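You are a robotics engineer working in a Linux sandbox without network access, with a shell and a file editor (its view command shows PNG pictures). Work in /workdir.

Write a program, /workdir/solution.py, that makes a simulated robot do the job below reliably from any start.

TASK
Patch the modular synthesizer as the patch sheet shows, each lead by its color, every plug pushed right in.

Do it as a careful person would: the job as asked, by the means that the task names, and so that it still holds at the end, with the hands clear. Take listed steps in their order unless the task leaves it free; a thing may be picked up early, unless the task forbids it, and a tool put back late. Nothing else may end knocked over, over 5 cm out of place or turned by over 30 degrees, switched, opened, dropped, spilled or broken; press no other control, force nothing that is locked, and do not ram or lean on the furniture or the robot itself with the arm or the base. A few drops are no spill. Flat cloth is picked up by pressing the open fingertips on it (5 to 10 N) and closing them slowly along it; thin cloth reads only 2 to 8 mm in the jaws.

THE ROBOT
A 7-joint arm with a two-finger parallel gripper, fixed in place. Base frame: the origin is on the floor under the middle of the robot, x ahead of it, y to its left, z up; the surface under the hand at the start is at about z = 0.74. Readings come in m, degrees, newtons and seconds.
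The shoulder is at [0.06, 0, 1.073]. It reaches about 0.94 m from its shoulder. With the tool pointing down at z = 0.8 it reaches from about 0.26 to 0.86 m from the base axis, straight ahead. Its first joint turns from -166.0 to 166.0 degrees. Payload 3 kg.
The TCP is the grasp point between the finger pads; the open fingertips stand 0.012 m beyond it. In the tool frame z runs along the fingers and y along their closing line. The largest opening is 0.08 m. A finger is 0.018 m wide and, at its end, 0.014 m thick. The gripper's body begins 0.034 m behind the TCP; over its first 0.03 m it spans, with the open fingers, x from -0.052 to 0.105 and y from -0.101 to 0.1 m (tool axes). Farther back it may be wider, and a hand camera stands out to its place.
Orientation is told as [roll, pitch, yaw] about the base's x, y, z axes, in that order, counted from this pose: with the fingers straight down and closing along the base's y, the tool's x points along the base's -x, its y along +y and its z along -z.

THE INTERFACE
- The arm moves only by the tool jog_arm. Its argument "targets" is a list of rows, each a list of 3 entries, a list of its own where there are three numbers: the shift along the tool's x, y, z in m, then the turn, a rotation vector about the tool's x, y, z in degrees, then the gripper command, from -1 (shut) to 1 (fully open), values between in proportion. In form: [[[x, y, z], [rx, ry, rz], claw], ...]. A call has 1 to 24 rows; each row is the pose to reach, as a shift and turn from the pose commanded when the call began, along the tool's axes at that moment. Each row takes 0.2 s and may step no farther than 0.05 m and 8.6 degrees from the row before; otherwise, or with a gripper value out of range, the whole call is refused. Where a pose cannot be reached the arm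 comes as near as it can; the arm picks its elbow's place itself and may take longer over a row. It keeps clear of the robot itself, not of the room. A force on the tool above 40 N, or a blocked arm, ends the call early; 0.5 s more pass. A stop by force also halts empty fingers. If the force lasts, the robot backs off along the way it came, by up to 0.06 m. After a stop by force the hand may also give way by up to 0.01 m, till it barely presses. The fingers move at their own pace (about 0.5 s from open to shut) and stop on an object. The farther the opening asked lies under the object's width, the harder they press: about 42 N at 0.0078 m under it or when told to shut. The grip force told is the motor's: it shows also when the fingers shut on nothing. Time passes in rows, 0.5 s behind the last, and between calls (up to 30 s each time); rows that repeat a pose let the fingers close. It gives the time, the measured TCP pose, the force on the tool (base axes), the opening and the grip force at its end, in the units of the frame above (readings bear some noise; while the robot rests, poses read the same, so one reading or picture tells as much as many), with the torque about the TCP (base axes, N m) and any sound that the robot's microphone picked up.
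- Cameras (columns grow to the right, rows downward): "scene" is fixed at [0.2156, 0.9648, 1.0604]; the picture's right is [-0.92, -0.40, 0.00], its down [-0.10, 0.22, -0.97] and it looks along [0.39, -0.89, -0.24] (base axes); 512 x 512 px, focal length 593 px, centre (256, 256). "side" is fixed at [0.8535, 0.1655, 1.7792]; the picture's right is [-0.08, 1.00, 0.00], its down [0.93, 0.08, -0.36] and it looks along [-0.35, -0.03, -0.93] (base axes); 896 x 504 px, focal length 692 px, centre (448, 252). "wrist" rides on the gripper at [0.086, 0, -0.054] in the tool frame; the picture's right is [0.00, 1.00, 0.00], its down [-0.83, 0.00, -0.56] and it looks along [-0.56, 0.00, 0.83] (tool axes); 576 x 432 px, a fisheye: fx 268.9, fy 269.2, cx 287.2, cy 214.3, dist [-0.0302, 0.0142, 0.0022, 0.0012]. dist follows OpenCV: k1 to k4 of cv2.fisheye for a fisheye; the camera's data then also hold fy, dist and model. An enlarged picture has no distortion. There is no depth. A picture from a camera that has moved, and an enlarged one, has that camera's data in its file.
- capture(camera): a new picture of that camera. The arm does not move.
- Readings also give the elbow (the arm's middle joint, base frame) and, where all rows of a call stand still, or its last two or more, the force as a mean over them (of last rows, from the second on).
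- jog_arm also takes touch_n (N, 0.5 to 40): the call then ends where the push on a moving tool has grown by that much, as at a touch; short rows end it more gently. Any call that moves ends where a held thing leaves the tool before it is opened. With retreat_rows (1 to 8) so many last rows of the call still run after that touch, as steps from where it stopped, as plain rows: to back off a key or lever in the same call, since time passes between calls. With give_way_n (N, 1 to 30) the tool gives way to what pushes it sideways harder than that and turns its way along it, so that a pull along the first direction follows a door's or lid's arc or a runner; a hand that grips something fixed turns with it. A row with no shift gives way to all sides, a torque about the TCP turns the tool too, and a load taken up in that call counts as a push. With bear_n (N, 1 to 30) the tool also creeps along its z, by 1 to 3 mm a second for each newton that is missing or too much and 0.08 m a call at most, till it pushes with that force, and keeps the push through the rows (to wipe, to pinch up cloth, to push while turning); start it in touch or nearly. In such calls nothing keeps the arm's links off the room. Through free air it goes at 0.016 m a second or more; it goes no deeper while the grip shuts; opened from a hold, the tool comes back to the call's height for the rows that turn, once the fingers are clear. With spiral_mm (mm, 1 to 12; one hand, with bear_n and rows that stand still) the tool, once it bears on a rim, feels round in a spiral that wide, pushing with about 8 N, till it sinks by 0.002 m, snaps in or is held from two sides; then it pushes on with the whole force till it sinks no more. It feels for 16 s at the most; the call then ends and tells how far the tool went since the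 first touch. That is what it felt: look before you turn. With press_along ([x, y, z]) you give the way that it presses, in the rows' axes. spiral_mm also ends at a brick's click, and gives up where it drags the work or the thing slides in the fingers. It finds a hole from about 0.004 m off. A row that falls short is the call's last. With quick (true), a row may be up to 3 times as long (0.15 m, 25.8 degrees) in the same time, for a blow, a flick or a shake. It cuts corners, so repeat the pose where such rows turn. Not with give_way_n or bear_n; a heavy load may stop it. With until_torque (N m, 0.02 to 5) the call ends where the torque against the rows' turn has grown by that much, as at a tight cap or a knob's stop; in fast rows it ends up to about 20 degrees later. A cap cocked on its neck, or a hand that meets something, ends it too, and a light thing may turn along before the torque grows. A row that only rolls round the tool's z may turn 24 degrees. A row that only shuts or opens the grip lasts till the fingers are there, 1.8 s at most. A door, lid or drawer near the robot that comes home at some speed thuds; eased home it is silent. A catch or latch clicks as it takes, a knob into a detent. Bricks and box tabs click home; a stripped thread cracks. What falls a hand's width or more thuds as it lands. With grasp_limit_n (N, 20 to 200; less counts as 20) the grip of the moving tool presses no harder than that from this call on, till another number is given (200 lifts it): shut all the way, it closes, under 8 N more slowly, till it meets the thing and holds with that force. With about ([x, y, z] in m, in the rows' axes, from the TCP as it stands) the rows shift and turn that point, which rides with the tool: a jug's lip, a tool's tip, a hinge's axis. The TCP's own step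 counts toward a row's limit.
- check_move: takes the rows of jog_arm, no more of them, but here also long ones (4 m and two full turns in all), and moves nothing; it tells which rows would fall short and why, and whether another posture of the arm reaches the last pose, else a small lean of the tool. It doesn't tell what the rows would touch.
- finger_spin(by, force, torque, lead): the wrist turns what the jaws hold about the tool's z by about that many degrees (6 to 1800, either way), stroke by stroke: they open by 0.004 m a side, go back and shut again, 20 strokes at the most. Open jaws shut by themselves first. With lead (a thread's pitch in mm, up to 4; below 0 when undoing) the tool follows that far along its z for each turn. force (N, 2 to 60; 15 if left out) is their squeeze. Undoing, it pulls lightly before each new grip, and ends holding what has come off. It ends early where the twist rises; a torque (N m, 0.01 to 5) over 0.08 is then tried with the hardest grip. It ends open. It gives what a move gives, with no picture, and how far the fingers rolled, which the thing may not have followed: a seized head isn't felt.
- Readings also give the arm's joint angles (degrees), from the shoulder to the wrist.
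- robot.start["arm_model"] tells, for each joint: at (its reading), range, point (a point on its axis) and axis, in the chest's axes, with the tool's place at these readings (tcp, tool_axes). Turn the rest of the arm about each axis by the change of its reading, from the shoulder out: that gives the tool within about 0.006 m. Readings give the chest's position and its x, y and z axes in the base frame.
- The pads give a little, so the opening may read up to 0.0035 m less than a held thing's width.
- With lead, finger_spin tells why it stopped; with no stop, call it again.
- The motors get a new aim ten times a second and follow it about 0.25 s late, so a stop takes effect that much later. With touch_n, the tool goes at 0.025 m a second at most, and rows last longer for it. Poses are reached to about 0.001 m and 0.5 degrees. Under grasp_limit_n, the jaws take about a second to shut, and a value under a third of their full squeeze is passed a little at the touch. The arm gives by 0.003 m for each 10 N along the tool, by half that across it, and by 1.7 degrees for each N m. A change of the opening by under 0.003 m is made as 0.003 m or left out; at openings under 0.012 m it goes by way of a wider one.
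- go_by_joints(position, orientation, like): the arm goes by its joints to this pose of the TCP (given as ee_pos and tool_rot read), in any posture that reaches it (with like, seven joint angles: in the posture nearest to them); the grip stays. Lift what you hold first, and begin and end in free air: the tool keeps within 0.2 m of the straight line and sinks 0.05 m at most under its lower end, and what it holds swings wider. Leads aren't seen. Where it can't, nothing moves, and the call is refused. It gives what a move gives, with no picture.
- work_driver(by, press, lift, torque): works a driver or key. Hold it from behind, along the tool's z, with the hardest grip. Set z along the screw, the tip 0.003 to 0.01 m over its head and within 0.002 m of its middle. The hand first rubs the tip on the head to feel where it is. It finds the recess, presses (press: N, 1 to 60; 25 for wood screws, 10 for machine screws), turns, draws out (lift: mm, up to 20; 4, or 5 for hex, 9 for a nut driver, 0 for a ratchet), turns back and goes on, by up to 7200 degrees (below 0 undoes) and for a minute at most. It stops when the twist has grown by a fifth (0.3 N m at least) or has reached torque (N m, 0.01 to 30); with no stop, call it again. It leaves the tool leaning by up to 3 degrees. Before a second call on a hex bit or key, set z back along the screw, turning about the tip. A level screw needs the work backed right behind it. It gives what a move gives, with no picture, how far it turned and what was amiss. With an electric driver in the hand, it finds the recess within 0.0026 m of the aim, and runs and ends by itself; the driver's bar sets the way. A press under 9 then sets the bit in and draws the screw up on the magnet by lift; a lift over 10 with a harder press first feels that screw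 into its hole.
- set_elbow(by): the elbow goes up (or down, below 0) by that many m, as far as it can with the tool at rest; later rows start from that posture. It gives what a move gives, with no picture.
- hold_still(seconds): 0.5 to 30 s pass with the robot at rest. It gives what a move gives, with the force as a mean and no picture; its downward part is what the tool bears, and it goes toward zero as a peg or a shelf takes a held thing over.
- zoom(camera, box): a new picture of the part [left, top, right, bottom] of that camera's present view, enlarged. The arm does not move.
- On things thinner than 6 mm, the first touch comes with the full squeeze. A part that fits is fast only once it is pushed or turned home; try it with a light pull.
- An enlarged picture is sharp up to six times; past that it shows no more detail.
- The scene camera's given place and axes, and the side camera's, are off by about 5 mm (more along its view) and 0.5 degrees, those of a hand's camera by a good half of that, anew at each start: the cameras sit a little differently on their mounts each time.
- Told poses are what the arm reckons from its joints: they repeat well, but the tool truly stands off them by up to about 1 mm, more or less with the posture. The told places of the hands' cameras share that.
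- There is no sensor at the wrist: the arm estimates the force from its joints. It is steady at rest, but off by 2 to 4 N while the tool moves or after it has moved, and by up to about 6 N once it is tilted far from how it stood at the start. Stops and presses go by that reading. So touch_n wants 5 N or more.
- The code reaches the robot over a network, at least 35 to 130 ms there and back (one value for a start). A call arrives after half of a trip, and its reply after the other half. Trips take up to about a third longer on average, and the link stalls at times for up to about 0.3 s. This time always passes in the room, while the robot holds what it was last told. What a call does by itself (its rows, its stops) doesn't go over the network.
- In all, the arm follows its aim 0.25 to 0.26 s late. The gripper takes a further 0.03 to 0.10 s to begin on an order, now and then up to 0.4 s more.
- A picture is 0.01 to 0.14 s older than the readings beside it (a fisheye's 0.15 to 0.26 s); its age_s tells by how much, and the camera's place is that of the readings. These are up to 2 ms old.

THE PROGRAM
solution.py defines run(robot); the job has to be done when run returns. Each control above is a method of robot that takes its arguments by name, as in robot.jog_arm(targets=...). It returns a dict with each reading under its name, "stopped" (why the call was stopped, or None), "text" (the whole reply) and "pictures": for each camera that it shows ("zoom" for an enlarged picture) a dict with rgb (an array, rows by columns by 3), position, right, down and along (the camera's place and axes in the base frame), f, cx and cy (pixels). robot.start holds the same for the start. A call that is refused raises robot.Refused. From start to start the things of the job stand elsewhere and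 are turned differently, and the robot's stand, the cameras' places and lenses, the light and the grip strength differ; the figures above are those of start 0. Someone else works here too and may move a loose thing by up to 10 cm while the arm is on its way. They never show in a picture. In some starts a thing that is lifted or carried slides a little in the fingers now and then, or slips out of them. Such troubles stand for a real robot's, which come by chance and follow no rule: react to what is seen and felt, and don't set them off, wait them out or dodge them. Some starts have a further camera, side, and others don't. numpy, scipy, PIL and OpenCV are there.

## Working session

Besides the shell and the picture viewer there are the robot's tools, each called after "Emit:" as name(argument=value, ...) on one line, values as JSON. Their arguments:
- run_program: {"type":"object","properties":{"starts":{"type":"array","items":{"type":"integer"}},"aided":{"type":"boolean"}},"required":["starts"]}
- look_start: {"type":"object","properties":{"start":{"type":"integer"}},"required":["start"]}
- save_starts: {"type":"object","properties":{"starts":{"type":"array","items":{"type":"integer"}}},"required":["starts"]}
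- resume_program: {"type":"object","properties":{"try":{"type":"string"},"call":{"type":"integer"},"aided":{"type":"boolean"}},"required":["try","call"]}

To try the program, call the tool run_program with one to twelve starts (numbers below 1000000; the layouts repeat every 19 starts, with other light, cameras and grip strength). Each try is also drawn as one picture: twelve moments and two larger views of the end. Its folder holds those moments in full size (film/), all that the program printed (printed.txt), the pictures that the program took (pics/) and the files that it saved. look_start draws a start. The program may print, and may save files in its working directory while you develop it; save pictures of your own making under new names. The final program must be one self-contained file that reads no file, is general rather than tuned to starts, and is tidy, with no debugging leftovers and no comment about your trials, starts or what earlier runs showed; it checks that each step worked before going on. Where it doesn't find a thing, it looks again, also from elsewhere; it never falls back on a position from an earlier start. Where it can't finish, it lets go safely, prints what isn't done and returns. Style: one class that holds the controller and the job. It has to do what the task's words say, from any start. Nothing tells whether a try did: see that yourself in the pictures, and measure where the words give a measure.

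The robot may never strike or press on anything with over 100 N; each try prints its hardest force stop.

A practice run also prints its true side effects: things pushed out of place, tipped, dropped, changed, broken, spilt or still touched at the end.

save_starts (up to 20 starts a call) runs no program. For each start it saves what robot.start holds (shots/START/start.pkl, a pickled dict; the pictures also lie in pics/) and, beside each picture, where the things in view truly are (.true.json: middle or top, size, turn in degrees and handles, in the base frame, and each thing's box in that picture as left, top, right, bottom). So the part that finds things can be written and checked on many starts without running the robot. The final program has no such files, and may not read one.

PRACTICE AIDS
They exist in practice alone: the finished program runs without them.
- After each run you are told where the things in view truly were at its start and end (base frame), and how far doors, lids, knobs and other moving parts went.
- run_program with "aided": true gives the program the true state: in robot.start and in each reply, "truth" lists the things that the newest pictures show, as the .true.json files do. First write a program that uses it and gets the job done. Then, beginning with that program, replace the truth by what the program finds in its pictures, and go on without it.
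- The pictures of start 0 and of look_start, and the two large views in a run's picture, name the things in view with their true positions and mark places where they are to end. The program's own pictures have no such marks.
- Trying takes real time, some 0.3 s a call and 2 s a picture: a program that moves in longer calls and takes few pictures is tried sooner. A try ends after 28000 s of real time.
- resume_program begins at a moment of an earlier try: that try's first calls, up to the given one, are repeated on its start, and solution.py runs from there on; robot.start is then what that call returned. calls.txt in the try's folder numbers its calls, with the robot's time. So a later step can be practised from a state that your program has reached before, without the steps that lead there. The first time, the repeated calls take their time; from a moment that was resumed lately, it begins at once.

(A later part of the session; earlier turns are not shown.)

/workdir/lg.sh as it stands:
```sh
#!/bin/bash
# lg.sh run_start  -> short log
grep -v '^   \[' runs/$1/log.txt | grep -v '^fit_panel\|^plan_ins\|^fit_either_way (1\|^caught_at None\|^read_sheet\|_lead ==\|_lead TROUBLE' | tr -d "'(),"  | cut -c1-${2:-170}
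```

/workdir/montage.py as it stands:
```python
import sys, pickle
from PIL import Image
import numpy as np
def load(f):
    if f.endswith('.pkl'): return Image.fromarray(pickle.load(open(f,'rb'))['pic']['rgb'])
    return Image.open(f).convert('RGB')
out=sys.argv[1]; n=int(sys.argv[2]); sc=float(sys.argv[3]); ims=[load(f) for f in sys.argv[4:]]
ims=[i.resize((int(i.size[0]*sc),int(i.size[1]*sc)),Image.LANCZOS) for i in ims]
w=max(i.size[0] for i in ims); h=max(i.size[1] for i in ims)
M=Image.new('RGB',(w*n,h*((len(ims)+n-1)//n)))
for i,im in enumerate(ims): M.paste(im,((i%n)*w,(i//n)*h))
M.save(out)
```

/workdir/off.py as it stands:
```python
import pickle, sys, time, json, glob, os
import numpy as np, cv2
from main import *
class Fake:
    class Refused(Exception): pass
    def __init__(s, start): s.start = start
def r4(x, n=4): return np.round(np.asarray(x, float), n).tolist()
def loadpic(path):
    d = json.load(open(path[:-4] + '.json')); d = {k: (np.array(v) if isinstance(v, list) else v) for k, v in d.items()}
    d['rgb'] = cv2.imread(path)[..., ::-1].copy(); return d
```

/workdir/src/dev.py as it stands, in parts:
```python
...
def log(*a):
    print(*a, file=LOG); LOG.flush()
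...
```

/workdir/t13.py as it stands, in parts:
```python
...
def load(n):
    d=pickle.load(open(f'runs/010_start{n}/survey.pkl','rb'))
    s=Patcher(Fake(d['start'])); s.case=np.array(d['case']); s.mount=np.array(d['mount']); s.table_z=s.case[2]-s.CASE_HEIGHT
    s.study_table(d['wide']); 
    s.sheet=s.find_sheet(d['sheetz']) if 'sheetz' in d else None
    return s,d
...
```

```bash
cd /workdir; cat > lg2.sh <<'E'
#!/bin/bash
./lg.sh $1 ${2:-150} | grep -v '^  tcp\|^ look\|^sight_hole\|^push_in True\|^fit_either' | sed 's/ err\[[^]]*\] T[-0-9]*//2'
E
chmod +x lg2.sh; ./lg2.sh 015_start5; grep -n 'force' runs/015_start5/log.txt | cut -c1-220
```

```text
find_case [0.2744 0.4161 0.7896 0.9963] 
find_plugs yellow [[-208 -250 -40] hd-18 tl0 cr0.00 err[-0.2 0.6 -1.8] T0 [-220 -286 -40] hd-18 tl0 cr0.00] 
take yellow [0.78] [-207 -250 -41] hd-18 tl0 err[-1.6 0.3 -0.7] T0 
HELD [-1 171 67] hd-98 tl90 sh0.68 err[0.7 -0.2 -1.8] T88
stands_in yellow SEQUENCER PITCH None 
find_plugs yellow [[-127 119 -30] hd16 tl30 cr0.00 err[-0.8 -0.4 -1.3] T30] 
take yellow [0.66] [-127 120 -30] hd16 tl30 err[-0.3 0.4 -1.4] T30 
HELD [0 96 65] hd179 tl90 sh0.75 err[-0.4 -1.5 -1.2] T73
push_in False 
find_plugs yellow [[-128 122 -29] hd21 tl31 cr0.00 err[-0.3 -0.5 -1.6] T31] 
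take yellow [0.66] [-128 122 -29] hd21 tl31 err[-0.6 -0.0 -1.5] T31 
HELD [0 95 66] hd-142 tl90 sh0.97 err[0.9 0.2 -1.2] T89
stands_in yellow OSCILLATOR PITCH 4.53 
find_plugs blue [[-64 305 -41] hd-5 tl1 cr0.00 err[0.1 -0.7 -1.0] T0 [-69 267 -40] hd-5 tl1 cr0.00] 
plan_shift [-64 305 -41] hd-5 tl1 -> [-63 331 -41] hd0 tl0 False [0.35 0.0 1.0] 
take blue [0.35 0.0 1.0] [-65 306 -41] hd-5 tl0 err[0.5 -0.9 -0.7] T0 
find_plugs blue [[-64 328 -40] hd-14 tl0 cr0.00 err[-0.1 -0.2 -1.5] T0 [-70 267 -40] hd-8 tl1 cr0.00] 
take blue [0.66] [-63 328 -41] hd-14 tl0 err[-1.1 0.2 -0.7] T0 
HELD [0 -95 67] hd-74 tl90 sh0.93 err[0.0 -1.0 -2.0] T89
stands_in blue FILTER OUT -0.16 
find_plugs blue [[-110 -48 -26] hd-16 tl39 cr0.00 err[-0.3 -0.4 -1.1] T39] 
take blue [0.78] [-110 -48 -26] hd-16 tl39 err[-0.4 -0.2 -1.1] T38 
HELD [0 -133 66] hd43 tl90 sh0.90 err[0.8 -0.7 -1.9] T88
stands_in blue AMPLIFIER IN 4.59 
find_plugs red [[-85 -358 -40] hd-10 tl1 cr0.00 err[-1.0 -0.5 -1.4] T0 [-91 -396 -40] hd-10 tl0 cr0.00] 
take red [0.66] [-84 -359 -41] hd-10 tl0 err[-1.7 -0.3 -0.7] T0 
HELD [0 57 66] hd171 tl90 sh0.88 err[0.4 -0.5 -2.3] T90
stands_in red OSCILLATOR RAMP -0.03 
find_plugs red [[-104 67 -25] hd17 tl41 cr0.00 err[-0.4 -1.2 -1.8] T41] 
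take red [0.78] [-104 67 -25] hd17 tl41 err[-0.9 -0.8 -2.0] T41 
HELD [0 -57 65] hd127 tl90 sh1.00 err[0.4 -0.7 -1.5] T89
stands_in red FILTER IN -0.08 
find_plugs green [[49 348 -40] hd-21 tl0 cr0.00 err[-0.4 -1.1 -1.2] T0 [39 316 -40] hd-17 tl0 cr0.00] 
take green [0.78] [50 347 -41] hd-21 tl0 err[-0.8 0.7 -0.7] T0 
HELD [-40 133 66] hd53 tl90 sh0.88 err[-0.3 -0.4 -1.4] T87
stands_in green SEQUENCER GATE -0.29 
find_plugs green [[-27 216 -22] hd-37 tl50 cr0.00 err[0.1 -0.8 -1.6] T49] 
plan_shift [-27 216 -22] hd-37 tl50 -> [-85 331 -41] hd0 tl0 False None 
plan_shift [-27 216 -22] hd-37 tl50 -> [-198 30 -41] hd0 tl0 False None 
plan_shift [-27 216 -22] hd-37 tl50 -> [-189 71 -41] hd0 tl0 False None 
plan_shift [-27 216 -22] hd-37 tl50 -> [-198 -13 -41] hd0 tl0 False None 
plan_shift [-27 216 -22] hd-37 tl50 -> [-199 -57 -41] hd0 tl0 False None 
find_plugs green [[-27 215 -22] hd-37 tl49 cr0.00 err[-0.2 -0.6 -1.5] T49] 
plan_shift [-27 215 -22] hd-37 tl49 -> [-85 331 -41] hd0 tl0 False None 
plan_shift [-27 215 -22] hd-37 tl49 -> [-198 30 -41] hd0 tl0 False None 
plan_shift [-27 215 -22] hd-37 tl49 -> [-189 71 -41] hd0 tl0 False None 
plan_shift [-27 215 -22] hd-37 tl49 -> [-198 -13 -41] hd0 tl0 False None 
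plan_shift [-27 215 -22] hd-37 tl49 -> [-199 -57 -41] hd0 tl0 False None 
find_plugs green [[-27 215 -22] hd-37 tl49 cr0.00 err[-0.1 -0.7 -1.2] T49] 
plan_shift [-27 215 -22] hd-37 tl49 -> [-85 331 -41] hd0 tl0 False None 
plan_shift [-27 215 -22] hd-37 tl49 -> [-198 30 -41] hd0 tl0 False None 
plan_shift [-27 215 -22] hd-37 tl49 -> [-189 71 -41] hd0 tl0 False None 
plan_shift [-27 215 -22] hd-37 tl49 -> [-198 -13 -41] hd0 tl0 False None 
plan_shift [-27 215 -22] hd-37 tl49 -> [-199 -57 -41] hd0 tl0 False None 
find_plugs purple [[-113 -441 -40] hd-3 tl0 cr0.00 err[-0.9 -1.1 -1.4] T0 [-115 -479 -40] hd-3 tl1 cr0.00] 
take purple [0.78] [-112 -441 -41] hd-3 tl0 err[-2.1 -0.0 -0.7] T0 
HELD [-40 -19 66] hd-82 tl90 sh0.95 err[0.2 -0.5 -1.9] T87
stands_in purple ENVELOPE OUT 0.13 
find_plugs purple [[-139 -31 -29] hd1 tl31 cr0.00 err[-0.8 -0.3 -1.9] T31] 
take purple [0.78] [-139 -30 -29] hd1 tl32 err[-1.0 -0.5 -1.7] T31 
HELD [-40 -132 66] hd6 tl90 sh0.42 err[0.1 -0.9 -2.0] T51
stands_in purple AMPLIFIER LEVEL None 
END 909.9 cpu 30.376078211
89:   [91] jog t108.5 p[0.1345, 0.5028, 0.8044] r[0.0, -45.8, 91.8] F[-1.4, -0.2, 2.3] op0.0108 q[118, 26, -33, 137, 154, 30, -150] stopped in row 19: the force on the tool changed by as much  heard: snap
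137:   [135] jog t165.2 p[0.1984, 0.4619, 0.8198] r[0.0, -52.4, 91.5] F[-2.8, -0.9, -0.9] op0.0104 q[116, 22, -42, 147, 149, 43, -153] stopped in row 8: the force on the tool changed by as much a
141:   [139] jog t170.5 p[0.1981, 0.463, 0.8197] r[0.0, -52.3, 91.5] F[-2.0, -0.3, -0.8] op0.0104 q[116, 22, -42, 146, 149, 43, -153] stopped in row 8: the force on the tool changed by as much a
145:   [143] jog t175.8 p[0.1983, 0.4593, 0.8195] r[0.0, -52.3, 91.5] F[-3.6, -0.4, -0.3] op0.0104 q[116, 22, -42, 147, 149, 43, -154] stopped in row 8: the force on the tool changed by as much a
149:   [147] jog t181.2 p[0.1986, 0.4644, 0.8196] r[0.0, -52.3, 91.5] F[-1.9, 2.8, 0.4] op0.0104 q[115, 22, -41, 146, 149, 43, -153] stopped in row 9: the force on the tool changed by as much a
153:   [151] jog t186.2 p[0.199, 0.4568, 0.8194] r[-0.1, -52.3, 91.5] F[-1.8, 0.5, -0.5] op0.0104 q[115, 22, -41, 147, 148, 43, -154] stopped in row 7: the force on the tool changed by as much a
157:   [155] jog t191.3 p[0.1967, 0.4621, 0.8195] r[-0.1, -52.3, 91.6] F[-2.7, 1.0, -0.1] op0.0104 q[115, 22, -41, 146, 149, 42, -154] stopped in row 8: the force on the tool changed by as much a
161:   [159] jog t196.7 p[0.2001, 0.46, 0.8194] r[-0.1, -52.3, 91.6] F[-2.8, -0.1, 1.7] op0.0104 q[114, 22, -41, 147, 148, 43, -154] stopped in row 9: the force on the tool changed by as much a
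165:   [163] jog t201.9 p[0.1965, 0.4608, 0.8192] r[-0.1, -52.3, 91.6] F[-3.5, -1.0, 1.8] op0.0104 q[115, 22, -40, 147, 149, 42, -154] stopped in row 8: the force on the tool changed by as much a
169:   [167] jog t207.5 p[0.2001, 0.462, 0.8192] r[-0.1, -52.3, 91.6] F[-3.6, -1.8, 0.4] op0.0104 q[114, 22, -40, 146, 148, 42, -154] stopped in row 10: the force on the tool changed by as much 
173:   [171] jog t212.9 p[0.1986, 0.467, 0.8192] r[-0.1, -52.8, 91.6] F[-3.1, -1.7, -1.6] op0.0104 q[114, 22, -40, 146, 149, 43, -154] stopped in row 9: the force on the tool changed by as much a
177:   [175] jog t218.4 p[0.1986, 0.455, 0.8192] r[-0.1, -52.3, 91.6] F[-5.3, 0.0, -1.8] op0.0104 q[114, 21, -40, 148, 149, 43, -155] stopped in row 9: the force on the tool changed by as much a
232:   [226] jog t285.5 p[0.1988, 0.4611, 0.8159] r[0.3, -52.4, 91.6] F[-4.4, 1.0, 0.1] op0.0112 q[117, 23, -43, 147, 148, 44, -152] stopped in row 12: the force on the tool changed by as much 
235:   [229] jog t294.8 p[0.1985, 0.4613, 0.801] r[0.2, -53.4, 91.5] F[-4.3, -3.4, 6.1] op0.0108 q[115, 27, -41, 146, 150, 48, -153] stopped in row 13: the force on the tool passed its limit at
345:   [331] jog t422.3 p[0.3554, 0.3582, 0.8046] r[-0.1, -52.6, 74.7] F[-4.2, -0.3, -0.9] op0.0108 q[33, 19, 12, 146, 144, 38, -172] stopped in row 19: the force on the tool changed by as much  heard: snap
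391:   [373] jog t474.2 p[0.3875, 0.3385, 0.8161] r[0.1, -45.2, 74.2] F[-3.6, -0.6, -1.0] op0.0112 q[19, 18, 24, 142, 135, 24, -167] stopped in row 12: the force on the tool changed by as much 
394:   [376] jog t483.6 p[0.3873, 0.338, 0.8012] r[-0.1, -45.9, 74.5] F[-2.7, 0.3, -3.8] op0.0112 q[20, 21, 22, 142, 136, 26, -170] stopped in row 13: the force on the tool passed its limit at
455:   [433] jog t556.2 p[0.2308, 0.4398, 0.8019] r[-0.8, -53.1, 92.5] F[-1.9, -1.3, -0.5] op0.0108 q[30, 23, 31, 144, 147, 33, -182] stopped in row 22: the force on the tool changed by as much  heard: snap
700:   [651] jog t829.0 p[0.273, 0.3665, 0.8076] r[0.1, -45.5, 91.8] F[-6.3, -1.5, 4.4] op0.0108 q[17, 18, 36, 149, 133, 26, -173] stopped in row 14: the force on the tool changed by as much  heard: snap
754:   [700] jog t893.9 p[0.3643, 0.3055, 0.8154] r[0.2, -45.2, 57.2] F[-2.3, -0.4, -1.5] op0.0104 q[-63, 86, 63, 154, -150, 42, 57] stopped in row 12: the force on the tool changed by as much 
757:   [703] jog t903.6 p[0.3628, 0.3072, 0.801] r[-0.1, -46.3, 58.0] F[-3.8, -1.8, 0.5] op0.0108 q[-61, 84, 61, 152, -155, 39, 60] stopped in row 14: the force on the tool passed its limit at
```

```bash
cd /workdir; sed -n '84,93p;226,240p' runs/015_start5/log.txt | sed 's/q\[[^]]*\]//; s/stopped in row \([0-9]*\): the force on the tool/ST\1/' | cut -c1-170; cat > lk.py <<'E'
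import pickle,sys,numpy as np,cv2
from off import *
run=sys.argv[1]; idx=[int(a) for a in sys.argv[2:]]
D=pickle.load(open(f'runs/{run}/looks.pkl','rb'))
H=[d for d in D if not d['opening']]
ims=[]
for i in (idx or range(len(H))):
    d=H[i]; ims.append(cv2.resize(d['picture']['rgb'][...,::-1],(400,400)))
while len(ims)%4: ims.append(ims[0]*0)
cv2.imwrite('view/lk.png',np.vstack([np.hstack(ims[i:i+4]) for i in range(0,len(ims),4)]))
E
python3 lk.py 015_start5 0 1 2 3 4 7 8 9
```

```text
   [87] zoom
HELD [-1, 171, 67] hd-98 tl90 sh0.68 err[0.7, -0.2, -1.8] T88
   [88] jog t99.7 p[0.1345, 0.5035, 0.8238] r[0.0, -45.3, 91.7] F[-0.8, -0.6, 1.4] op0.0108  
   [89] jog t100.9 p[0.1345, 0.5035, 0.8239] r[0.0, -45.3, 91.7] F[-0.9, -0.5, 1.5] op0.0108  
   [90] jog t104.0 p[0.1346, 0.5029, 0.8135] r[0.0, -45.4, 91.7] F[-2.8, -1.4, 5.0] op0.0108  
   [91] jog t108.5 p[0.1345, 0.5028, 0.8044] r[0.0, -45.8, 91.8] F[-1.4, -0.2, 2.3] op0.0108  ST19 changed by as much  heard: snap
   [92] jog t109.6 p[0.1346, 0.503, 0.8044] r[0.2, -45.4, 91.8] F[-3.4, -0.2, 4.9] op0.0108  
push_in True 
   [93] jog t110.8 p[0.1352, 0.5024, 0.804] r[0.2, -45.4, 91.3] F[-2.0, 0.1, 1.7] op0.0227  
   [94] jog t112.3 p[0.1359, 0.4736, 0.8314] r[0.1, -45.4, 91.3] F[-4.7, 0.3, -1.3] op0.0227  
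   [222] zoom
sight_hole ('OSCILLATOR PITCH', [-0.4, 0.5, -0.3]) 
   [223] zoom
HELD [0, 95, 66] hd-142 tl90 sh0.97 err[0.9, 0.2, -1.2] T89
   [224] jog t281.3 p[0.198, 0.4615, 0.8243] r[0.1, -52.2, 91.7] F[-2.5, -1.6, -0.1] op0.0112  
   [225] jog t282.4 p[0.1979, 0.4612, 0.8234] r[0.1, -52.2, 91.7] F[-2.8, -1.4, -0.3] op0.0112  
   [226] jog t285.5 p[0.1988, 0.4611, 0.8159] r[0.3, -52.4, 91.6] F[-4.4, 1.0, 0.1] op0.0112  ST12 changed by as much 
   [227] jog t290.6 p[0.1986, 0.4616, 0.8026] r[0.3, -53.2, 91.5] F[-4.1, -2.5, 19.4] op0.0108  
   [228] jog t291.8 p[0.1986, 0.4616, 0.8026] r[0.3, -52.8, 91.6] F[-3.7, -0.9, 8.5] op0.0108  
   [229] jog t294.8 p[0.1985, 0.4613, 0.801] r[0.2, -53.4, 91.5] F[-4.3, -3.4, 6.1] op0.0108  ST13 passed its limit at
   [230] jog t296.0 p[0.1985, 0.4613, 0.801] r[0.3, -53.4, 91.5] F[-3.5, 0.4, 0.5] op0.0108  
push_in True 
   [231] jog t297.3 p[0.1985, 0.4613, 0.801] r[0.3, -53.4, 91.5] F[-3.6, 0.3, 0.6] op0.0227  
   [232] jog t298.9 p[0.1997, 0.4295, 0.8244] r[0.2, -53.4, 91.6] F[-2.0, 0.6, -0.9] op0.0227  
   [234] zoom
```

View /workdir/view/lk.png

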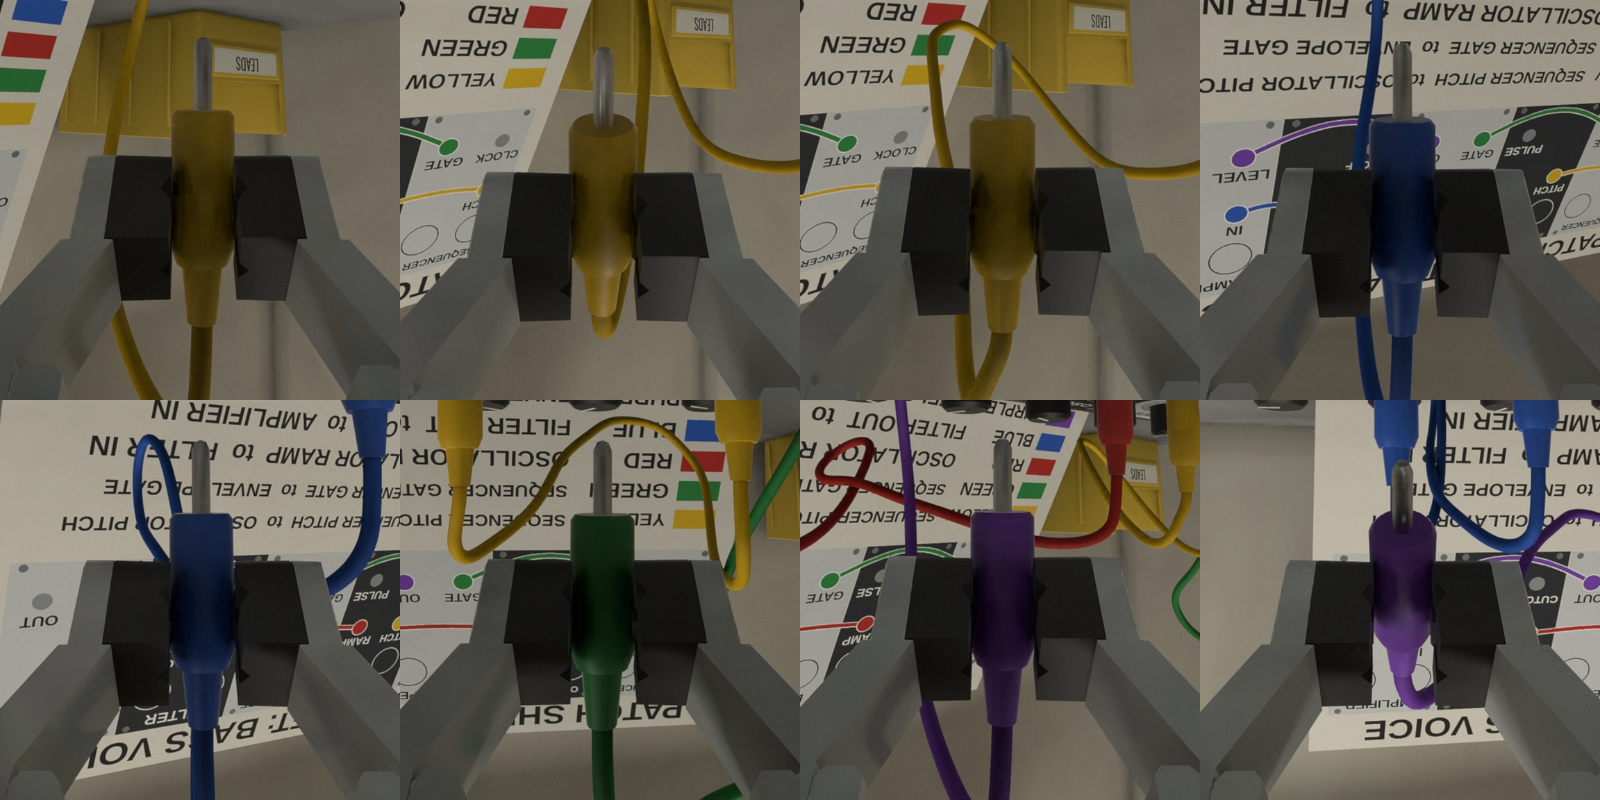

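```bash
cd /workdir; ls runs/015_start5; sed -n '224,231p' runs/015_start5/calls.txt | cut -c1-250; for n in 1 2 3 4 5 6 8 9 10 11; do echo "== $n"; grep -A7 '^HELD' runs/015_start$n/log.txt | python3 -c "
import sys,re
out=[]
for blk in sys.stdin.read().split('HELD')[1:]:
    L=blk.split('\n'); T=re.search(r'T(-?\d+)',L[0]); sh=re.search(r'sh(\S+)',L[0]).group(1)
    op=re.search(r'op0\.0(\d+)',L[1]); st='s' if 'stopped' in L[3] else '-'
    out.append(f\"T{T and T.group(1)}/{op and op.group(1)}{st}{'!' if 'snap' in blk else ''}\")
print(' '.join(out))
"; done
```

```text
calls.txt
film
film.png
log.txt
looks.pkl
pics
printed.txt
solution.py
224 281.3 s jog_arm
225 282.4 s jog_arm
226 285.5 s jog_arm
227 290.6 s jog_arm
228 291.8 s jog_arm
229 294.8 s jog_arm
230 296.0 s jog_arm
231 297.3 s jog_arm
== 1
T85/107s T86/107s T86/107s T89/107s
== 2
T90/106-! T89/106-! T89/11-! T89/106-! T90/112s! T89/106-! T90/106-! T89/106-! T90/106s!
== 3
T88/106-! T89/106- T90/109- T89/106s! T89/112-! T90/106-! T89/112-! T89/106-! T89/106-! T88/112s
== 4
T89/109-! T89/112-! T90/109-! T89/106s! T89/109-! T90/106-! T90/109s!
== 5
T88/108-! T73/104s T89/112s T89/108-! T88/112s T90/108-! T89/112-! T87/108-! T87/108-! T51/104s
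== 6
T90/109s! T89/109s! T89/105-! T89/109s! T85/105-! T89/109s! T89/105-! T89/109s T86/105s T89/105-!
== 8
T90/105s! T90/105-! T90/105s! T90/105-! T89/105-! T89/109-! T89/105-! T90/104s
== 9
T89/107-! T89/115s! T89/107-! T89/112-! T90/107-! T89/112-! T90/107-!
== 10
T89/106-! T89/106s! T90/106-! T89/112-! T89/106s! T90/11-! T89/106-! T89/106s! T90/106s! T89/104s!
== 11
T89/108s! T90/109s! T89/108-! T87/113-! T89/108s! T89/108-! T89/108s! T89/113s!
```

```bash
cd /workdir; ./lg2.sh 015_start1 140 | awk '!/^plan_shift.*None $/' | head -60; grep -n 'fit_panel' runs/015_start1/log.txt | cut -c1-200
```

```text
find_case [0.5405 0.0158 0.7912 -0.1332] 
find_plugs yellow [[-109 -215 -40] hd9 tl-0 cr0.00 err[-0.1 0.8 2.1] T0 [-103 -252 -40] hd9 tl0 cr0.00] 
caught_at [-0.002 -0.207 -0.041] [-0.37 -0.93 0.0] 
plan_shift [-109 -215 -40] hd9 tl-0 -> [-98 -448 -41] hd-0 tl0 [-0.01 -0.23 0.02] [0.0 0.0 0.0] 
take yellow [0.0 0.0 0.0] [-108 -215 -41] hd9 tl0 err[-1.5 1.4 3.4] T0 
find_plugs yellow [[-123 -425 -38] hd34 tl8 cr0.00 err[0.2 2.0 2.0] T7 [-101 -272 -37] hd-45 tl-3 cr0.00] 
take yellow [0.66] [-124 -426 -38] hd34 tl9 err[1.9 1.5 2.0] T7 
HELD [-1 95 66] hd175 tl90 sh1.00 err[-3.2 2.8 1.0] T85
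push_in False 
find_plugs yellow [[-120 -324 -38] hd-49 tl-1 cr0.00 err[0.4 2.0 -0.2] T0 [-129 -423 -35] hd50 tl17 cr0.00] 
take yellow [0.66] [-122 -322 -38] hd-49 tl-1 err[1.5 -0.4 0.1] T0 
HELD [1 170 65] hd-97 tl90 sh0.97 err[-1.2 0.6 0.6] T86
stands_in yellow SEQUENCER PITCH None 
find_plugs yellow [[-98 178 -24] hd-58 tl39 cr0.00 err[0.0 2.0 0.6] T39] 
find_plugs yellow [[-97 178 -24] hd-58 tl39 cr0.00 err[-0.4 2.1 0.8] T39] 
find_plugs blue [[-119 257 -40] hd19 tl0 cr0.00 err[-0.9 1.2 2.2] T0 [-132 293 -39] hd19 tl0 cr0.00] 
take blue [0.66] [-133 293 -41] hd19 tl0 err[0.7 1.2 3.4] T0 
find_plugs blue [[-132 294 -36] hd30 tl13 cr0.00 err[-0.9 1.7 1.6] T12 [-104 206 -40] hd40 tl0 cr0.22] 
take blue [0.66] [-133 294 -36] hd29 tl13 err[-0.1 0.9 1.8] T12 
find_plugs blue [[-110 237 -40] hd36 tl-1 cr0.00 err[-0.8 2.1 2.4] T0 [-130 305 -40] hd62 tl5 cr0.00] 
take blue [0.66] [-131 304 -40] hd62 tl5 err[-0.9 2.0 3.5] T4 
HELD [1 -95 67] hd-59 tl90 sh0.80 err[-3.1 0.4 -0.9] T86
push_in False 
find_plugs red [[-55 -379 -38] hd-15 tl0 cr0.50 err[0.4 2.3 0.8] T0] 
plan_shift [-55 -379 -38] hd-15 tl0 -> [-89 -429 -41] hd-0 tl0 False [0.0 0.0 0.0] 
take TROUBLE something was under the fingers
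find_plugs red [[-55 -379 -39] hd-15 tl0 cr0.50 err[0.1 2.5 1.1] T0] 
plan_shift [-55 -379 -39] hd-15 tl0 -> [-89 -429 -41] hd-0 tl0 False [0.0 0.0 0.0] 
take TROUBLE something was under the fingers
find_plugs red [[-55 -380 -38] hd-15 tl0 cr0.48 err[0.1 2.6 0.8] T0] 
plan_shift [-55 -380 -38] hd-15 tl0 -> [-89 -429 -41] hd-0 tl0 False [0.0 0.0 0.0] 
take TROUBLE something was under the fingers
find_plugs green [[-44 336 -40] hd29 tl0 cr0.00 err[-0.9 2.0 2.1] T0 [-62 369 -40] hd29 tl0 cr0.00] 
take green [0.78] [-45 336 -41] hd29 tl0 err[0.6 0.9 3.4] T0 
HELD [-37 18 67] hd-20 tl90 sh0.75 err[-2.6 1.6 2.4] T89
stands_in green ENVELOPE GATE 0.23 
END 909.7 cpu 28.263768398
4:fit_panel (14, [14], [0.5405, 0.0158, 0.7912, -0.1333], [0.0, 0.0, 0.0, 0.0, 0.0, 0.0]) 
5:fit_panel (14, [14], [0.5405, 0.0158, 0.7912, -0.1332], [0.0, 0.0, 0.0, 0.0, 0.0, 0.0]) 
24:fit_panel (54, [7, 7, 7, 6, 6, 7, 7, 7], [0.5439, 0.0117, 0.7836, -0.1377], [-1.8, -1.3, 8.5, -2.6, -6.2, 3.9]) 
```

```bash
cd /workdir; for n in 2 3 6; do echo "=== $n"; ./lg2.sh 015_start$n 130 | awk '!/^plan_shift.*None $/' | grep -v '^HELD.*T\(89\|90\)\|^take [a-z]* \[0.66\]' | sed 's/ err\[[^]]*\]//; s/find_plugs/F/' | uniq; done
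```

```text
=== 2
find_case [0.4928 0.443 0.7824 0.671] 
F yellow [[-127 -157 -41] hd-6 tl1 cr0.00 T0 [-131 -195 -41] hd-5 tl0 cr0.00] 
caught_at [-0.076 -0.206 -0.041] [-0.96 -0.27 0.0] 
plan_shift [-131 -195 -41] hd-5 tl0 -> [-131 -366 -41] hd0 tl0 [-0.19 -0.19 0.03] [0.0 0.0 0.0] 
take yellow [0.0 0.0 0.0] [-131 -195 -41] hd-5 tl0 T0 
F yellow [[-122 -284 -41] hd-7 tl0 cr0.00 T0 [-132 -365 -41] hd13 tl0 cr0.00] 
stands_in yellow OSCILLATOR PITCH -0.99 
F yellow [[-80 3 -24] hd54 tl46 cr0.05 T46] 
F yellow [[-80 3 -24] hd54 tl46 cr0.09 T46] 
F yellow [[-80 3 -24] hd54 tl46 cr0.08 T46] 
F blue [[-6 279 -41] hd-10 tl0 cr0.00 T0 [-12 242 -41] hd-10 tl0 cr0.00] 
plan_shift [-6 279 -41] hd-10 tl0 -> [-148 306 -41] hd0 tl0 False [0.0 0.14 1.0] 
take blue [0.0 0.14 1.0] [-6 279 -41] hd-10 tl0 T0 
F blue [[-147 306 -41] hd16 tl2 cr0.00 T1 [-56 229 -41] hd48 tl0 cr0.00] 
stands_in blue FILTER OUT -0.19 
F blue [[-115 -109 -28] hd-16 tl35 cr0.00 T35] 
stands_in blue AMPLIFIER IN -0.3 
F red [[-9 -345 -41] hd8 tl0 cr0.00 T0 [-13 -308 -41] hd6 tl0 cr0.00] 
plan_shift [-9 -345 -41] hd8 tl0 -> [-60 -346 -41] hd0 tl0 False [0.0 0.0 0.0] 
take red [0.0 0.0 0.0] [-8 -344 -41] hd8 tl0 T0 
F red [[-60 -347 -41] hd-8 tl0 cr0.00 T0 [-32 -298 -40] hd-16 tl0 cr0.00] 
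stands_in red FILTER IN -0.09 
F red [[-97 -29 -25] hd28 tl43 cr0.01 T44] 
stands_in red OSCILLATOR RAMP -0.82 
F green [[-174 404 -42] hd-17 tl0 cr0.00 T0 [-184 367 -42] hd-17 tl0 cr0.00] 
stands_in green SEQUENCER GATE -0.99 
F green [[-120 84 -29] hd16 tl32 cr0.19 T32] 
plan_shift [-120 84 -29] hd16 tl32 -> [-199 155 -41] hd0 tl0 False [0.0 0.0 0.0] 
take green [0.0 0.0 0.0] [-120 85 -29] hd17 tl34 T32 
F green [[-200 150 -35] hd-12 tl21 cr0.00 T21] 
stands_in green ENVELOPE GATE 2.8 
F purple [[69 -458 -41] hd31 tl1 cr0.00 T0 [58 -426 -41] hd28 tl1 cr0.00] 
plan_shift [69 -458 -41] hd31 tl1 -> [-77 -386 -41] hd0 tl0 False [0.0 0.0 0.0] 
take purple [0.0 0.0 0.0] [69 -457 -41] hd31 tl0 T0 
F purple [[-78 -386 -40] hd4 tl2 cr0.00 T1] 
stands_in purple AMPLIFIER LEVEL -0.43 
F purple [[-106 -169 -30] hd50 tl32 cr0.00 T32] 
stands_in purple ENVELOPE OUT -0.38 
END 911.8 cpu 36.139360113
=== 3
find_case [0.4083 0.38 0.7877 0.9561] 
F yellow [[-210 -231 -41] hd2 tl0 cr0.00 T0 [-211 -193 -41] hd2 tl0 cr0.00] 
caught_at [-0.052 -0.199 -0.041] [-0.7 -0.71 0.0] 
plan_shift [-211 -193 -41] hd2 tl0 -> [-213 -308 -41] hd-0 tl0 [-0.01 -0.15 0.02] [0.0 0.0 0.0] 
take yellow [0.0 0.0 0.0] [-211 -193 -41] hd2 tl0 T0 
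F yellow [[-174 -255 -41] hd-33 tl0 cr0.00 T0 [-185 -320 -40] hd5 tl3 cr0.00] 
HELD [0 95 66] hd-104 tl90 sh0.88 T88
stands_in yellow OSCILLATOR PITCH -0.23 
F yellow [[-110 45 -29] hd39 tl32 cr0.00 T32] 
push_in False 
F yellow [[-86 54 -24] hd-0 tl44 cr0.00 T44] 
push_in False 
F yellow [[-84 69 -24] hd-33 tl44 cr0.00 T45] 
F blue [[-31 251 -40] hd8 tl0 cr0.00 T0 [-35 289 -40] hd7 tl1 cr0.00] 
plan_shift [-35 289 -40] hd7 tl1 -> [-57 332 -41] hd0 tl0 False [0.0 0.14 1.0] 
take blue [0.0 0.14 1.0] [-34 289 -41] hd6 tl0 T0 
F blue [[-58 331 -41] hd-1 tl0 cr0.00 T0 [-43 248 -40] hd13 tl1 cr0.00] 
stands_in blue FILTER OUT -0.06 
F blue [[-130 -149 -29] hd4 tl31 cr0.00 T31] 
stands_in blue AMPLIFIER IN -0.27 
F red [[-49 -375 -40] hd10 tl1 cr0.17 T0 [-56 -338 -40] hd10 tl1 cr0.00] 
stands_in red OSCILLATOR RAMP -0.36 
F red [[-118 -2 -29] hd15 tl33 cr0.00 T33] 
stands_in red FILTER IN 0.03 
F green [[59 381 -41] hd-39 tl0 cr0.19 T0 [37 361 -41] hd-39 tl1 cr0.22] 
plan_shift [59 381 -41] hd-39 tl0 -> [-60 384 -41] hd0 tl0 False [0.0 0.0 0.0] 
take TROUBLE something was under the fingers
F green [[59 381 -41] hd-39 tl0 cr0.00 T0 [28 349 -41] hd-35 tl1 cr0.00] 
stands_in green SEQUENCER GATE 0.36 
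F green [[-28 217 -21] hd-38 tl54 cr0.00 T49] 
F green [[-27 216 -22] hd-37 tl49 cr0.00 T49] 
F purple [[-189 -406 -40] hd9 tl1 cr0.00 T0 [-195 -368 -40] hd9 tl1 cr0.00] 
stands_in purple AMPLIFIER LEVEL -0.07 
F purple [[-113 -22 -35] hd-52 tl19 cr0.00 T20] 
plan_shift [-113 -22 -35] hd-52 tl19 -> [-199 -155 -41] hd0 tl0 False [0.35 0.0 0.0] 
take purple [0.35 0.0 0.0] [-114 -22 -35] hd-53 tl20 T20 
F purple [[-192 -150 -39] hd16 tl4 cr0.00 T3] 
HELD [-40 -18 69] hd-57 tl90 sh0.93 T88
stands_in purple ENVELOPE OUT -0.12 
END 1045.8 cpu 33.137029504
=== 6
find_case [0.4042 0.4107 0.7838 0.893] 
F blue [[-152 205 -41] hd6 tl1 cr0.00 T0 [-155 243 -40] hd6 tl0 cr0.00] 
caught_at [-0.074 0.208 -0.041] [-0.37 0.93 0.0] 
plan_shift [-152 205 -41] hd6 tl1 -> [-144 457 -41] hd0 tl0 [-0.05 0.26 0.03] [0.0 0.0 0.0] 
take blue [0.0 0.0 0.0] [-151 205 -41] hd5 tl0 T0 
F blue [[-171 467 -40] hd-30 tl1 cr0.00 T0 [-165 270 -40] hd67 tl1 cr0.00] 
stands_in blue FILTER OUT -0.89 
F blue [[-116 -155 -27] hd6 tl38 cr0.00 T37] 
stands_in blue AMPLIFIER IN -0.64 
F yellow [[-190 -221 -40] hd-28 tl1 cr0.00 T0 [-204 -256 -41] hd-28 tl0 cr0.00
stands_in yellow OSCILLATOR PITCH -0.47 
F yellow [[-101 153 -25] hd20 tl41 cr0.00 T41] 
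stands_in yellow SEQUENCER PITCH -0.41 
F red [[-123 -372 -40] hd6 tl0 cr0.00 T0 [-125 -331 -41] hd4 tl0 cr0.00] 
HELD [0 -57 66] hd-12 tl90 sh0.93 T85
stands_in red FILTER IN -0.57 
F red [[-108 6 -26] hd12 tl39 cr0.00 T39] 
stands_in red OSCILLATOR RAMP -0.41 
F green [[-30 388 -41] hd6 tl0 cr0.00 T0 [-34 425 -41] hd6 tl0 cr0.00] 
stands_in green ENVELOPE GATE -0.6 
F green [[-106 137 -28] hd-40 tl32 cr0.00 T34] 
push_in False 
F green [[-84 66 -24] hd36 tl45 cr0.00 T45] 
F green [[-84 66 -23] hd36 tl45 cr0.00 T45] 
F purple [[-165 -492 -40] hd20 tl1 cr0.00 T0 [-178 -456 -41] hd20 tl1 cr0.00] 
HELD [-41 -132 66] hd175 tl90 sh0.85 T86
stands_in purple AMPLIFIER LEVEL -0.54 
F purple [[-127 -11 -31] hd-32 tl27 cr0.00 T27] 
stands_in purple ENVELOPE OUT -0.45 
END 837.4 cpu 26.675035814
```

```bash
cd /workdir; cat > pf.sh <<'E'
#!/bin/bash
# pf.sh run_start  -> details of failed pushes
python3 - $1 <<'P'
import sys,re
L=open(f'runs/{sys.argv[1]}/log.txt').read().split('\n')
for i,l in enumerate(L):
    if l.startswith('push_in False'):
        j=max(k for k in range(i) if L[k].startswith('HELD'))
        print(L[j-2]); print(L[j]); 
        print(re.sub(r'q\[.*','',L[j+2]))
        print(' | '.join(re.search(r'p(\[[^]]*\])',x).group(1).replace('0.','').replace(',','')+re.search(r'F\[[^]]*\]',x).group(0).replace(',','') for x in L[j:i] if 'stopped' in x))
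P
E
chmod +x pf.sh; ./pf.sh 015_start3; ./pf.sh 015_start6; grep -n 'fit_panel' runs/015_start3/log.txt | cut -c1-150
```

```text
sight_hole ('SEQUENCER PITCH', [0.2, -0.2, 0.1]) 
HELD [0, 170, 65] hd-72 tl90 sh1.00 err[0.7, 0.2, -0.3] T89
   [172] jog t214.8 p[0.2687, 0.4741, 0.8224] r[0.2, -52.1, 86.1] F[-1.4, -0.5, 3.0] op0.0106 
[268 4726 8084]F[-2.0 -1.4 1.6] | [2678 4721 8076]F[-4.6 -0.6 1.3]
sight_hole ('SEQUENCER PITCH', [0.1, -0.2, -0.0]) 
HELD [-1, 171, 67] hd-149 tl90 sh0.93 err[1.0, -0.2, -0.7] T90
   [224] jog t289.0 p[0.2685, 0.4733, 0.8217] r[0.3, -52.2, 85.6] F[-0.4, -0.6, 1.4] op0.0109 
[2675 4726 8072]F[-0.7 0.0 2.5] | [2674 4726 807]F[0.0 -2.6 2.5]
sight_hole ('SEQUENCER GATE', [0.1, -0.6, -0.7]) 
HELD [-40, 133, 67] hd153 tl90 sh0.95 err[0.7, 0.0, -0.8] T89
   [486] jog t610.8 p[0.2772, 0.4531, 0.8213] r[-0.3, -52.2, 85.9] F[-0.1, -3.0, 0.4] op0.0109 
[2771 4536 8139]F[-0.3 -2.3 -0.9] | [2772 454 8089]F[-2.0 -4.2 0.8] | [2771 4536 8086]F[-2.7 -4.1 0.4]
4:fit_panel (14, [14], [0.4083, 0.38, 0.7877, 0.9561], [0.0, 0.0, 0.0, 0.0, 0.0, 0.0]) 
5:fit_panel (14, [14], [0.4083, 0.38, 0.7877, 0.9561], [0.0, 0.0, 0.0, 0.0, 0.0, 0.0]) 
24:fit_panel (54, [7, 7, 7, 6, 6, 7, 7, 7], [0.4103, 0.3843, 0.7869, 0.9564], [0.1, 2.3, 2.9, -2.6, 0.7, -0.1]) 
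81:fit_panel (10, [13], [0.4023, 0.3767, 0.7866, 0.9004], [0.1, 2.3, 2.9, -2.6, 0.7, -0.1]) 
82:fit_panel (14, [14], [0.4023, 0.3767, 0.7865, 0.9001], [0.1, 2.3, 2.9, -2.6, 0.7, -0.1]) 
```

```bash
cd /workdir; ./lg2.sh 015_start8 130 | head -8;  grep -n 'fit_panel' runs/015_start8/log.txt | cut -c1-90; awk '/^caught_at \(/,/^sight_hole/' runs/015_start8/log.txt | grep 'go_\|jog' | head -40 | sed 's/ r\[[^]]*\]//; s/ q\[[^]]*\]//; s/,//g' | cut -c1-100 | head -24; ./lg2.sh 015_start11 130 | grep blue -A1 | head -20; grep -B12 -m1 'TROUBLE a lead' runs/015_start11/log.txt | sed 's/ r\[[^]]*\]//; s/ q\[[^]]*\]//; s/,//g' | cut -c1-100
```

```text
find_case [0.3762 0.4768 0.7818 0.8432] 
find_plugs yellow [[-159 -201 -41] hd11 tl1 cr0.00 err[-0.0 0.5 0.2] T0 [-166 -164 -41] hd11 tl1 cr0.00] 
caught_at [-0.076 -0.166 -0.041] [-1.0 -0.0 0.0] 
plan_shift [-159 -201 -41] hd11 tl1 -> [-230 -260 -41] hd0 tl0 [-0.19 -0.08 0.03] [0.35 0.0 0.0] 
take yellow [0.35 0.0 0.0] [-159 -201 -41] hd11 tl0 err[0.7 -0.0 -0.4] T0 
find_case [0.3456 0.4592 0.7868 0.6548] 
find_plugs yellow [[-119 -203 -41] hd37 tl-1 cr0.21 err[0.5 0.1 -0.4] T-2 [-175 -326 -40] hd-2 tl4 cr0.00] 
take yellow [0.78] [-175 -326 -40] hd-2 tl4 err[-0.2 -0.9 0.3] T3 
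5:fit_panel (14, [14], [0.3762, 0.4768, 0.7819, 0.8432], [0.0, 0.0, 0.0, 0.0, 0.0, 0.0]) 
6:fit_panel (14, [14], [0.3762, 0.4768, 0.7818, 0.8432], [0.0, 0.0, 0.0, 0.0, 0.0, 0.0]) 
24:fit_panel (54, [7, 7, 7, 6, 6, 7, 7, 7], [0.3765, 0.4786, 0.7874, 0.8449], [0.2, 2.7, -
82:fit_panel (3, [5], [0.364, 0.4817, 0.7905, 0.8311], [0.2, 2.7, -3.7, -1.9, 0.4, -1.6]) 
83:fit_panel (3, [3], [0.3643, 0.4819, 0.7908, 0.8275], [0.2, 2.7, -3.7, -1.9, 0.4, -1.6])
87:fit_panel (14, [14], [0.3456, 0.4592, 0.7869, 0.6548], [0.2, 2.7, -3.7, -1.9, 0.4, -1.6
88:fit_panel (14, [14], [0.3456, 0.4592, 0.7868, 0.6548], [0.2, 2.7, -3.7, -1.9, 0.4, -1.6
158:fit_panel (2, [3], [0.3456, 0.4592, 0.7868, 0.6548], [0.2, 2.7, -3.7, -1.9, 0.4, -1.6]
159:fit_panel (0, [0], [0.3456, 0.4592, 0.7868, 0.6548], [0.2, 2.7, -3.7, -1.9, 0.4, -1.6]
163:fit_panel (14, [14], [0.3412, 0.4228, 0.787, 0.5896], [0.2, 2.7, -3.7, -1.9, 0.4, -1.6
164:fit_panel (14, [14], [0.3412, 0.4228, 0.7869, 0.5896], [0.2, 2.7, -3.7, -1.9, 0.4, -1.
   [61] jog t65.7 p[0.3448 0.2322 0.9131] F[-1.4 -0.1 1.3] op0.05 
   [62] go_ t67.9 p[0.3778 0.2035 0.8723] F[-0.4 -0.6 -0.3] op0.05 
   [63] go_ t70.0 p[0.4218 0.227 0.8205] F[1.6 -1.3 -0.1] op0.05 
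   [66] jog t72.9 p[0.4218 0.2272 0.7808] F[0.6 -0.9 -0.8] op0.023 
   [67] jog t75.7 p[0.4221 0.2274 0.7565] F[0.2 -0.5 1.7] op0.023 
   [69] jog t77.3 p[0.422 0.2276 0.756] F[0.4 -0.6 1.7] op0.0105 
   [70] jog t78.2 p[0.4224 0.228 0.7678] F[2.3 2.6 -1.8] op0.0105 
   [71] go_ t79.2 p[0.4046 0.1812 0.7712] F[3.6 9.0 -2.6] op0.0105 
   [72] go_ t80.2 p[0.3872 0.1331 0.7758] F[2.9 8.0 -2.4] op0.0105 
   [73] go_ t81.2 p[0.3703 0.0845 0.7794] F[3.0 9.6 -1.0] op0.0105 
   [74] go_ t82.2 p[0.3534 0.0365 0.7837] F[2.9 12.5 -2.4] op0.0105 
   [75] go_ t83.4 p[0.3854 0.0833 0.7898] F[-0.1 -1.8 -0.4] op0.0105 
   [76] go_ t84.5 p[0.4189 0.1346 0.7965] F[0.2 -0.4 0.0] op0.0105 
   [77] jog t85.3 p[0.419 0.1348 0.7732] F[-0.7 -0.6 1.7] op0.0105 
   [78] jog t87.1 p[0.4189 0.1344 0.7574] F[0.7 -1.7 1.4] op0.0105 
   [79] jog t88.5 p[0.4189 0.1343 0.7575] F[0.7 -1.6 1.5] op0.0226 
   [80] jog t89.8 p[0.4181 0.1341 0.8225] F[0.0 0.5 -1.2] op0.0226 
   [81] jog t91.4 p[0.4182 0.134 0.8223] F[-0.1 0.4 -1.3] op0.0796 
   [82] go_ t93.5 p[0.3422 0.44 0.9929] F[1.6 -1.4 -1.0] op0.0796 
   [86] go_ t97.6 p[0.2826 0.4175 1.0166] F[0.3 1.0 -0.7] op0.0796 
   [89] go_ t102.4 p[0.4054 0.1551 0.981] F[-1.3 1.5 -0.6] op0.0796 
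   [94] go_ t105.6 p[0.3642 0.1774 0.913] F[1.2 2.1 0.7] op0.0796 
   [97] go_ t109.5 p[0.3496 0.1983 0.9133] F[-0.5 0.9 -1.0] op0.0796 
   [98] go_ t111.4 p[0.3321 0.2181 0.913] F[-0.6 -0.4 -0.8] op0.0796 
find_plugs blue [[-171 141 -41] hd1 tl0 cr0.00 err[0.7 -1.3 0.8] T0 [-171 179 -40] hd1 tl0 cr0.00] 
caught_at [-0.076 0.16 -0.041] [-1.0 0.0 0.0] 
--
take blue [0.0 0.0 0.0] [-170 142 -41] hd1 tl0 err[0.1 -0.5 1.0] T0 
find_case [0.478 0.4923 0.7855 0.9347] 
find_plugs blue [[-106 230 -33] hd28 tl20 cr0.11 err[0.9 -1.4 -0.3] T20 [-94 331 -39] hd-73 tl-1 cr0.00] 
caught_at [-0.062 0.178 -0.041] [-0.93 0.36 0.0] 
--
take blue [0.0 0.0 0.0] [-106 230 -34] hd28 tl21 err[1.0 -0.4 0.4] T19 
find_case [0.4547 0.4652 0.7857 1.1047] 
find_plugs blue [[-37 261 -37] hd6 tl9 cr0.00 err[0.2 -0.8 -0.4] T9] 
caught_at [-0.037 0.207 -0.041] [-0.37 0.93 0.0] 
--
take blue [0.0 0.14 1.0] [-36 259 -36] hd6 tl6 err[-0.5 -2.1 -0.9] T9 
find_case [0.3863 0.4907 0.7856 1.0071] 
 look [-170 142 -41] hd1 tl1 sh1.00 err[0.6 -1.7 0.7] T0
   [64] jog t65.4 p[0.2564 0.5562 0.777] F[1.4 0.6 2.2] op0.023 
   [65] jog t68.2 p[0.2555 0.5564 0.7521] F[1.0 0.5 2.9] op0.023 
   [66] zoom
 look [-170 142 -41] hd1 tl1 sh0.82 err[0.3 -1.9 1.1] T0
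   [67] jog t69.7 p[0.2555 0.5564 0.7521] F[0.6 0.3 2.3] op0.0109 
take ('blue' [0.0 0.0 0.0] '[-170 142 -41] hd1 tl0' 'err[0.1 -0.5 1.0] T0') 
   [68] jog t70.4 p[0.2561 0.5565 0.764] F[3.3 2.8 1.0] op0.0109 
   [69] go_ t71.4 p[0.2171 0.5308 0.7678] F[8.5 7.1 -0.7] op0.0109 
   [70] go_ t72.4 p[0.1753 0.5053 0.7716] F[8.0 5.6 -0.3] op0.0109 
   [71] go_ t73.3 p[0.1351 0.4785 0.7751] F[11.0 5.0 -1.1] op0.0109 
   [72] go_ t74.2 p[0.0945 0.452 0.7785] F[15.7 3.2 -3.1] op0.0109 
begin_lead TROUBLE a lead caught on something
```

```bash
cd /workdir; ls runs/015_start11/pics | grep png | grep wrist | tr '\n' ' ' | cut -c1-600; echo; grep -n 'capture\|^find_plugs\|^caught' runs/015_start11/log.txt | head -32 | cut -c1-60 | tr '\n' ' '; echo;  grep -n 'capture\|^find_plugs\|^caught' runs/015_start8/log.txt | head -24 | cut -c1-50 | tr '\n' ' '
```

```text
000_wrist.png 001_wrist.png 005_wrist.png 008_wrist.png 014_wrist.png 019_wrist.png 025_wrist.png 037_wrist.png 041_wrist.png 046_wrist.png 049_wrist.png 100_wrist.png 101_wrist.png 105_wrist.png 109_wrist.png 158_wrist.png 159_wrist.png 162_wrist.png 166_wrist.png 217_wrist.png 218_wrist.png 221_wrist.png 225_wrist.png 263_wrist.png 266_wrist.png 304_wrist.png 307_wrist.png 365_wrist.png 368_wrist.png 413_wrist.png 416_wrist.png 469_wrist.png 472_wrist.png 516_wrist.png 519_wrist.png 557_wrist.png 560_wrist.png 614_wrist.png 617_wrist.png 646_wrist.png 649_wrist.png 693_wrist.png 696_wrist.pn

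1:   [1] capture 3:   [4] capture 8:   [7] capture 12:   [12] capture 16:   [17] capture 20:   [22] capture 30:   [33] capture 32:   [36] capture 35:   [40] capture 37:   [43] capture 52:find_plugs ('blue', ['[-171, 141, -41] hd1 tl0 cr0.00 err 53:caught_at ([-0.076, 0.16, -0.041], [-1.0, 0.0, 0.0])  83:   [86] capture 86:   [87] capture 88:   [90] capture 93:   [93] capture 108:find_plugs ('blue', ['[-106, 230, -33] hd28 tl20 cr0.11  109:caught_at ([-0.062, 0.178, -0.041], [-0.93, 0.36, 0.0])  138:   [135] capture 141:   [136] capture 143:   [139] capture 148:   [142] capture 162:find_plugs ('blue', ['[-37, 261, -37] hd6 tl9 cr0.00 err 163:caught_at ([-0.037, 0.207, -0.041], [-0.37, 0.93, 0.0])  198:   [188] capture 201:   [189] capture 203:   [192] capture 208:   [195] capture 224:find_plugs ('yellow', ['[-22, -286, -40] hd-1 tl0 cr0.00 225:caught_at None  249:   [230] capture 251:   [233] capture 
1:   [1] capture 4:   [5] capture 9:   [8] capture 13:   [13] capture 17:   [18] capture 21:   [23] capture 31:   [34] capture 33:   [37] capture 36:   [41] capture 38:   [44] capture 53:find_plugs ('yellow', ['[-159, -201, -41] hd11  54:caught_at ([-0.076, -0.166, -0.041], [-1.0, -0. 81:   [84] capture 84:   [85] capture 86:   [88] capture 91:   [91] capture 107:find_plugs ('yellow', ['[-119, -203, -41] hd37 157:   [155] capture 160:   [156] capture 162:   [159] capture 167:   [162] capture 169:   [165] capture 171:   [168] capture 173:   [171] capture 
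```

```bash
cd /workdir; ls runs/015_start8/pics | grep wrist.png | head -24 | tr '\n' ' '; python3 montage.py view/m.png 3 1.0 runs/015_start11/pics/{049,109,166}_wrist.png $(ls runs/015_start8/pics/*_wrist.png | sed -n '11p;15p;19p')
```

```text
000_wrist.png 001_wrist.png 006_wrist.png 009_wrist.png 015_wrist.png 020_wrist.png 026_wrist.png 039_wrist.png 043_wrist.png 048_wrist.png 051_wrist.png 100_wrist.png 101_wrist.png 104_wrist.png 108_wrist.png 182_wrist.png 183_wrist.png 186_wrist.png 189_wrist.png 193_wrist.png 196_wrist.png 199_wrist.png 205_wrist.png 211_wrist.png 
```

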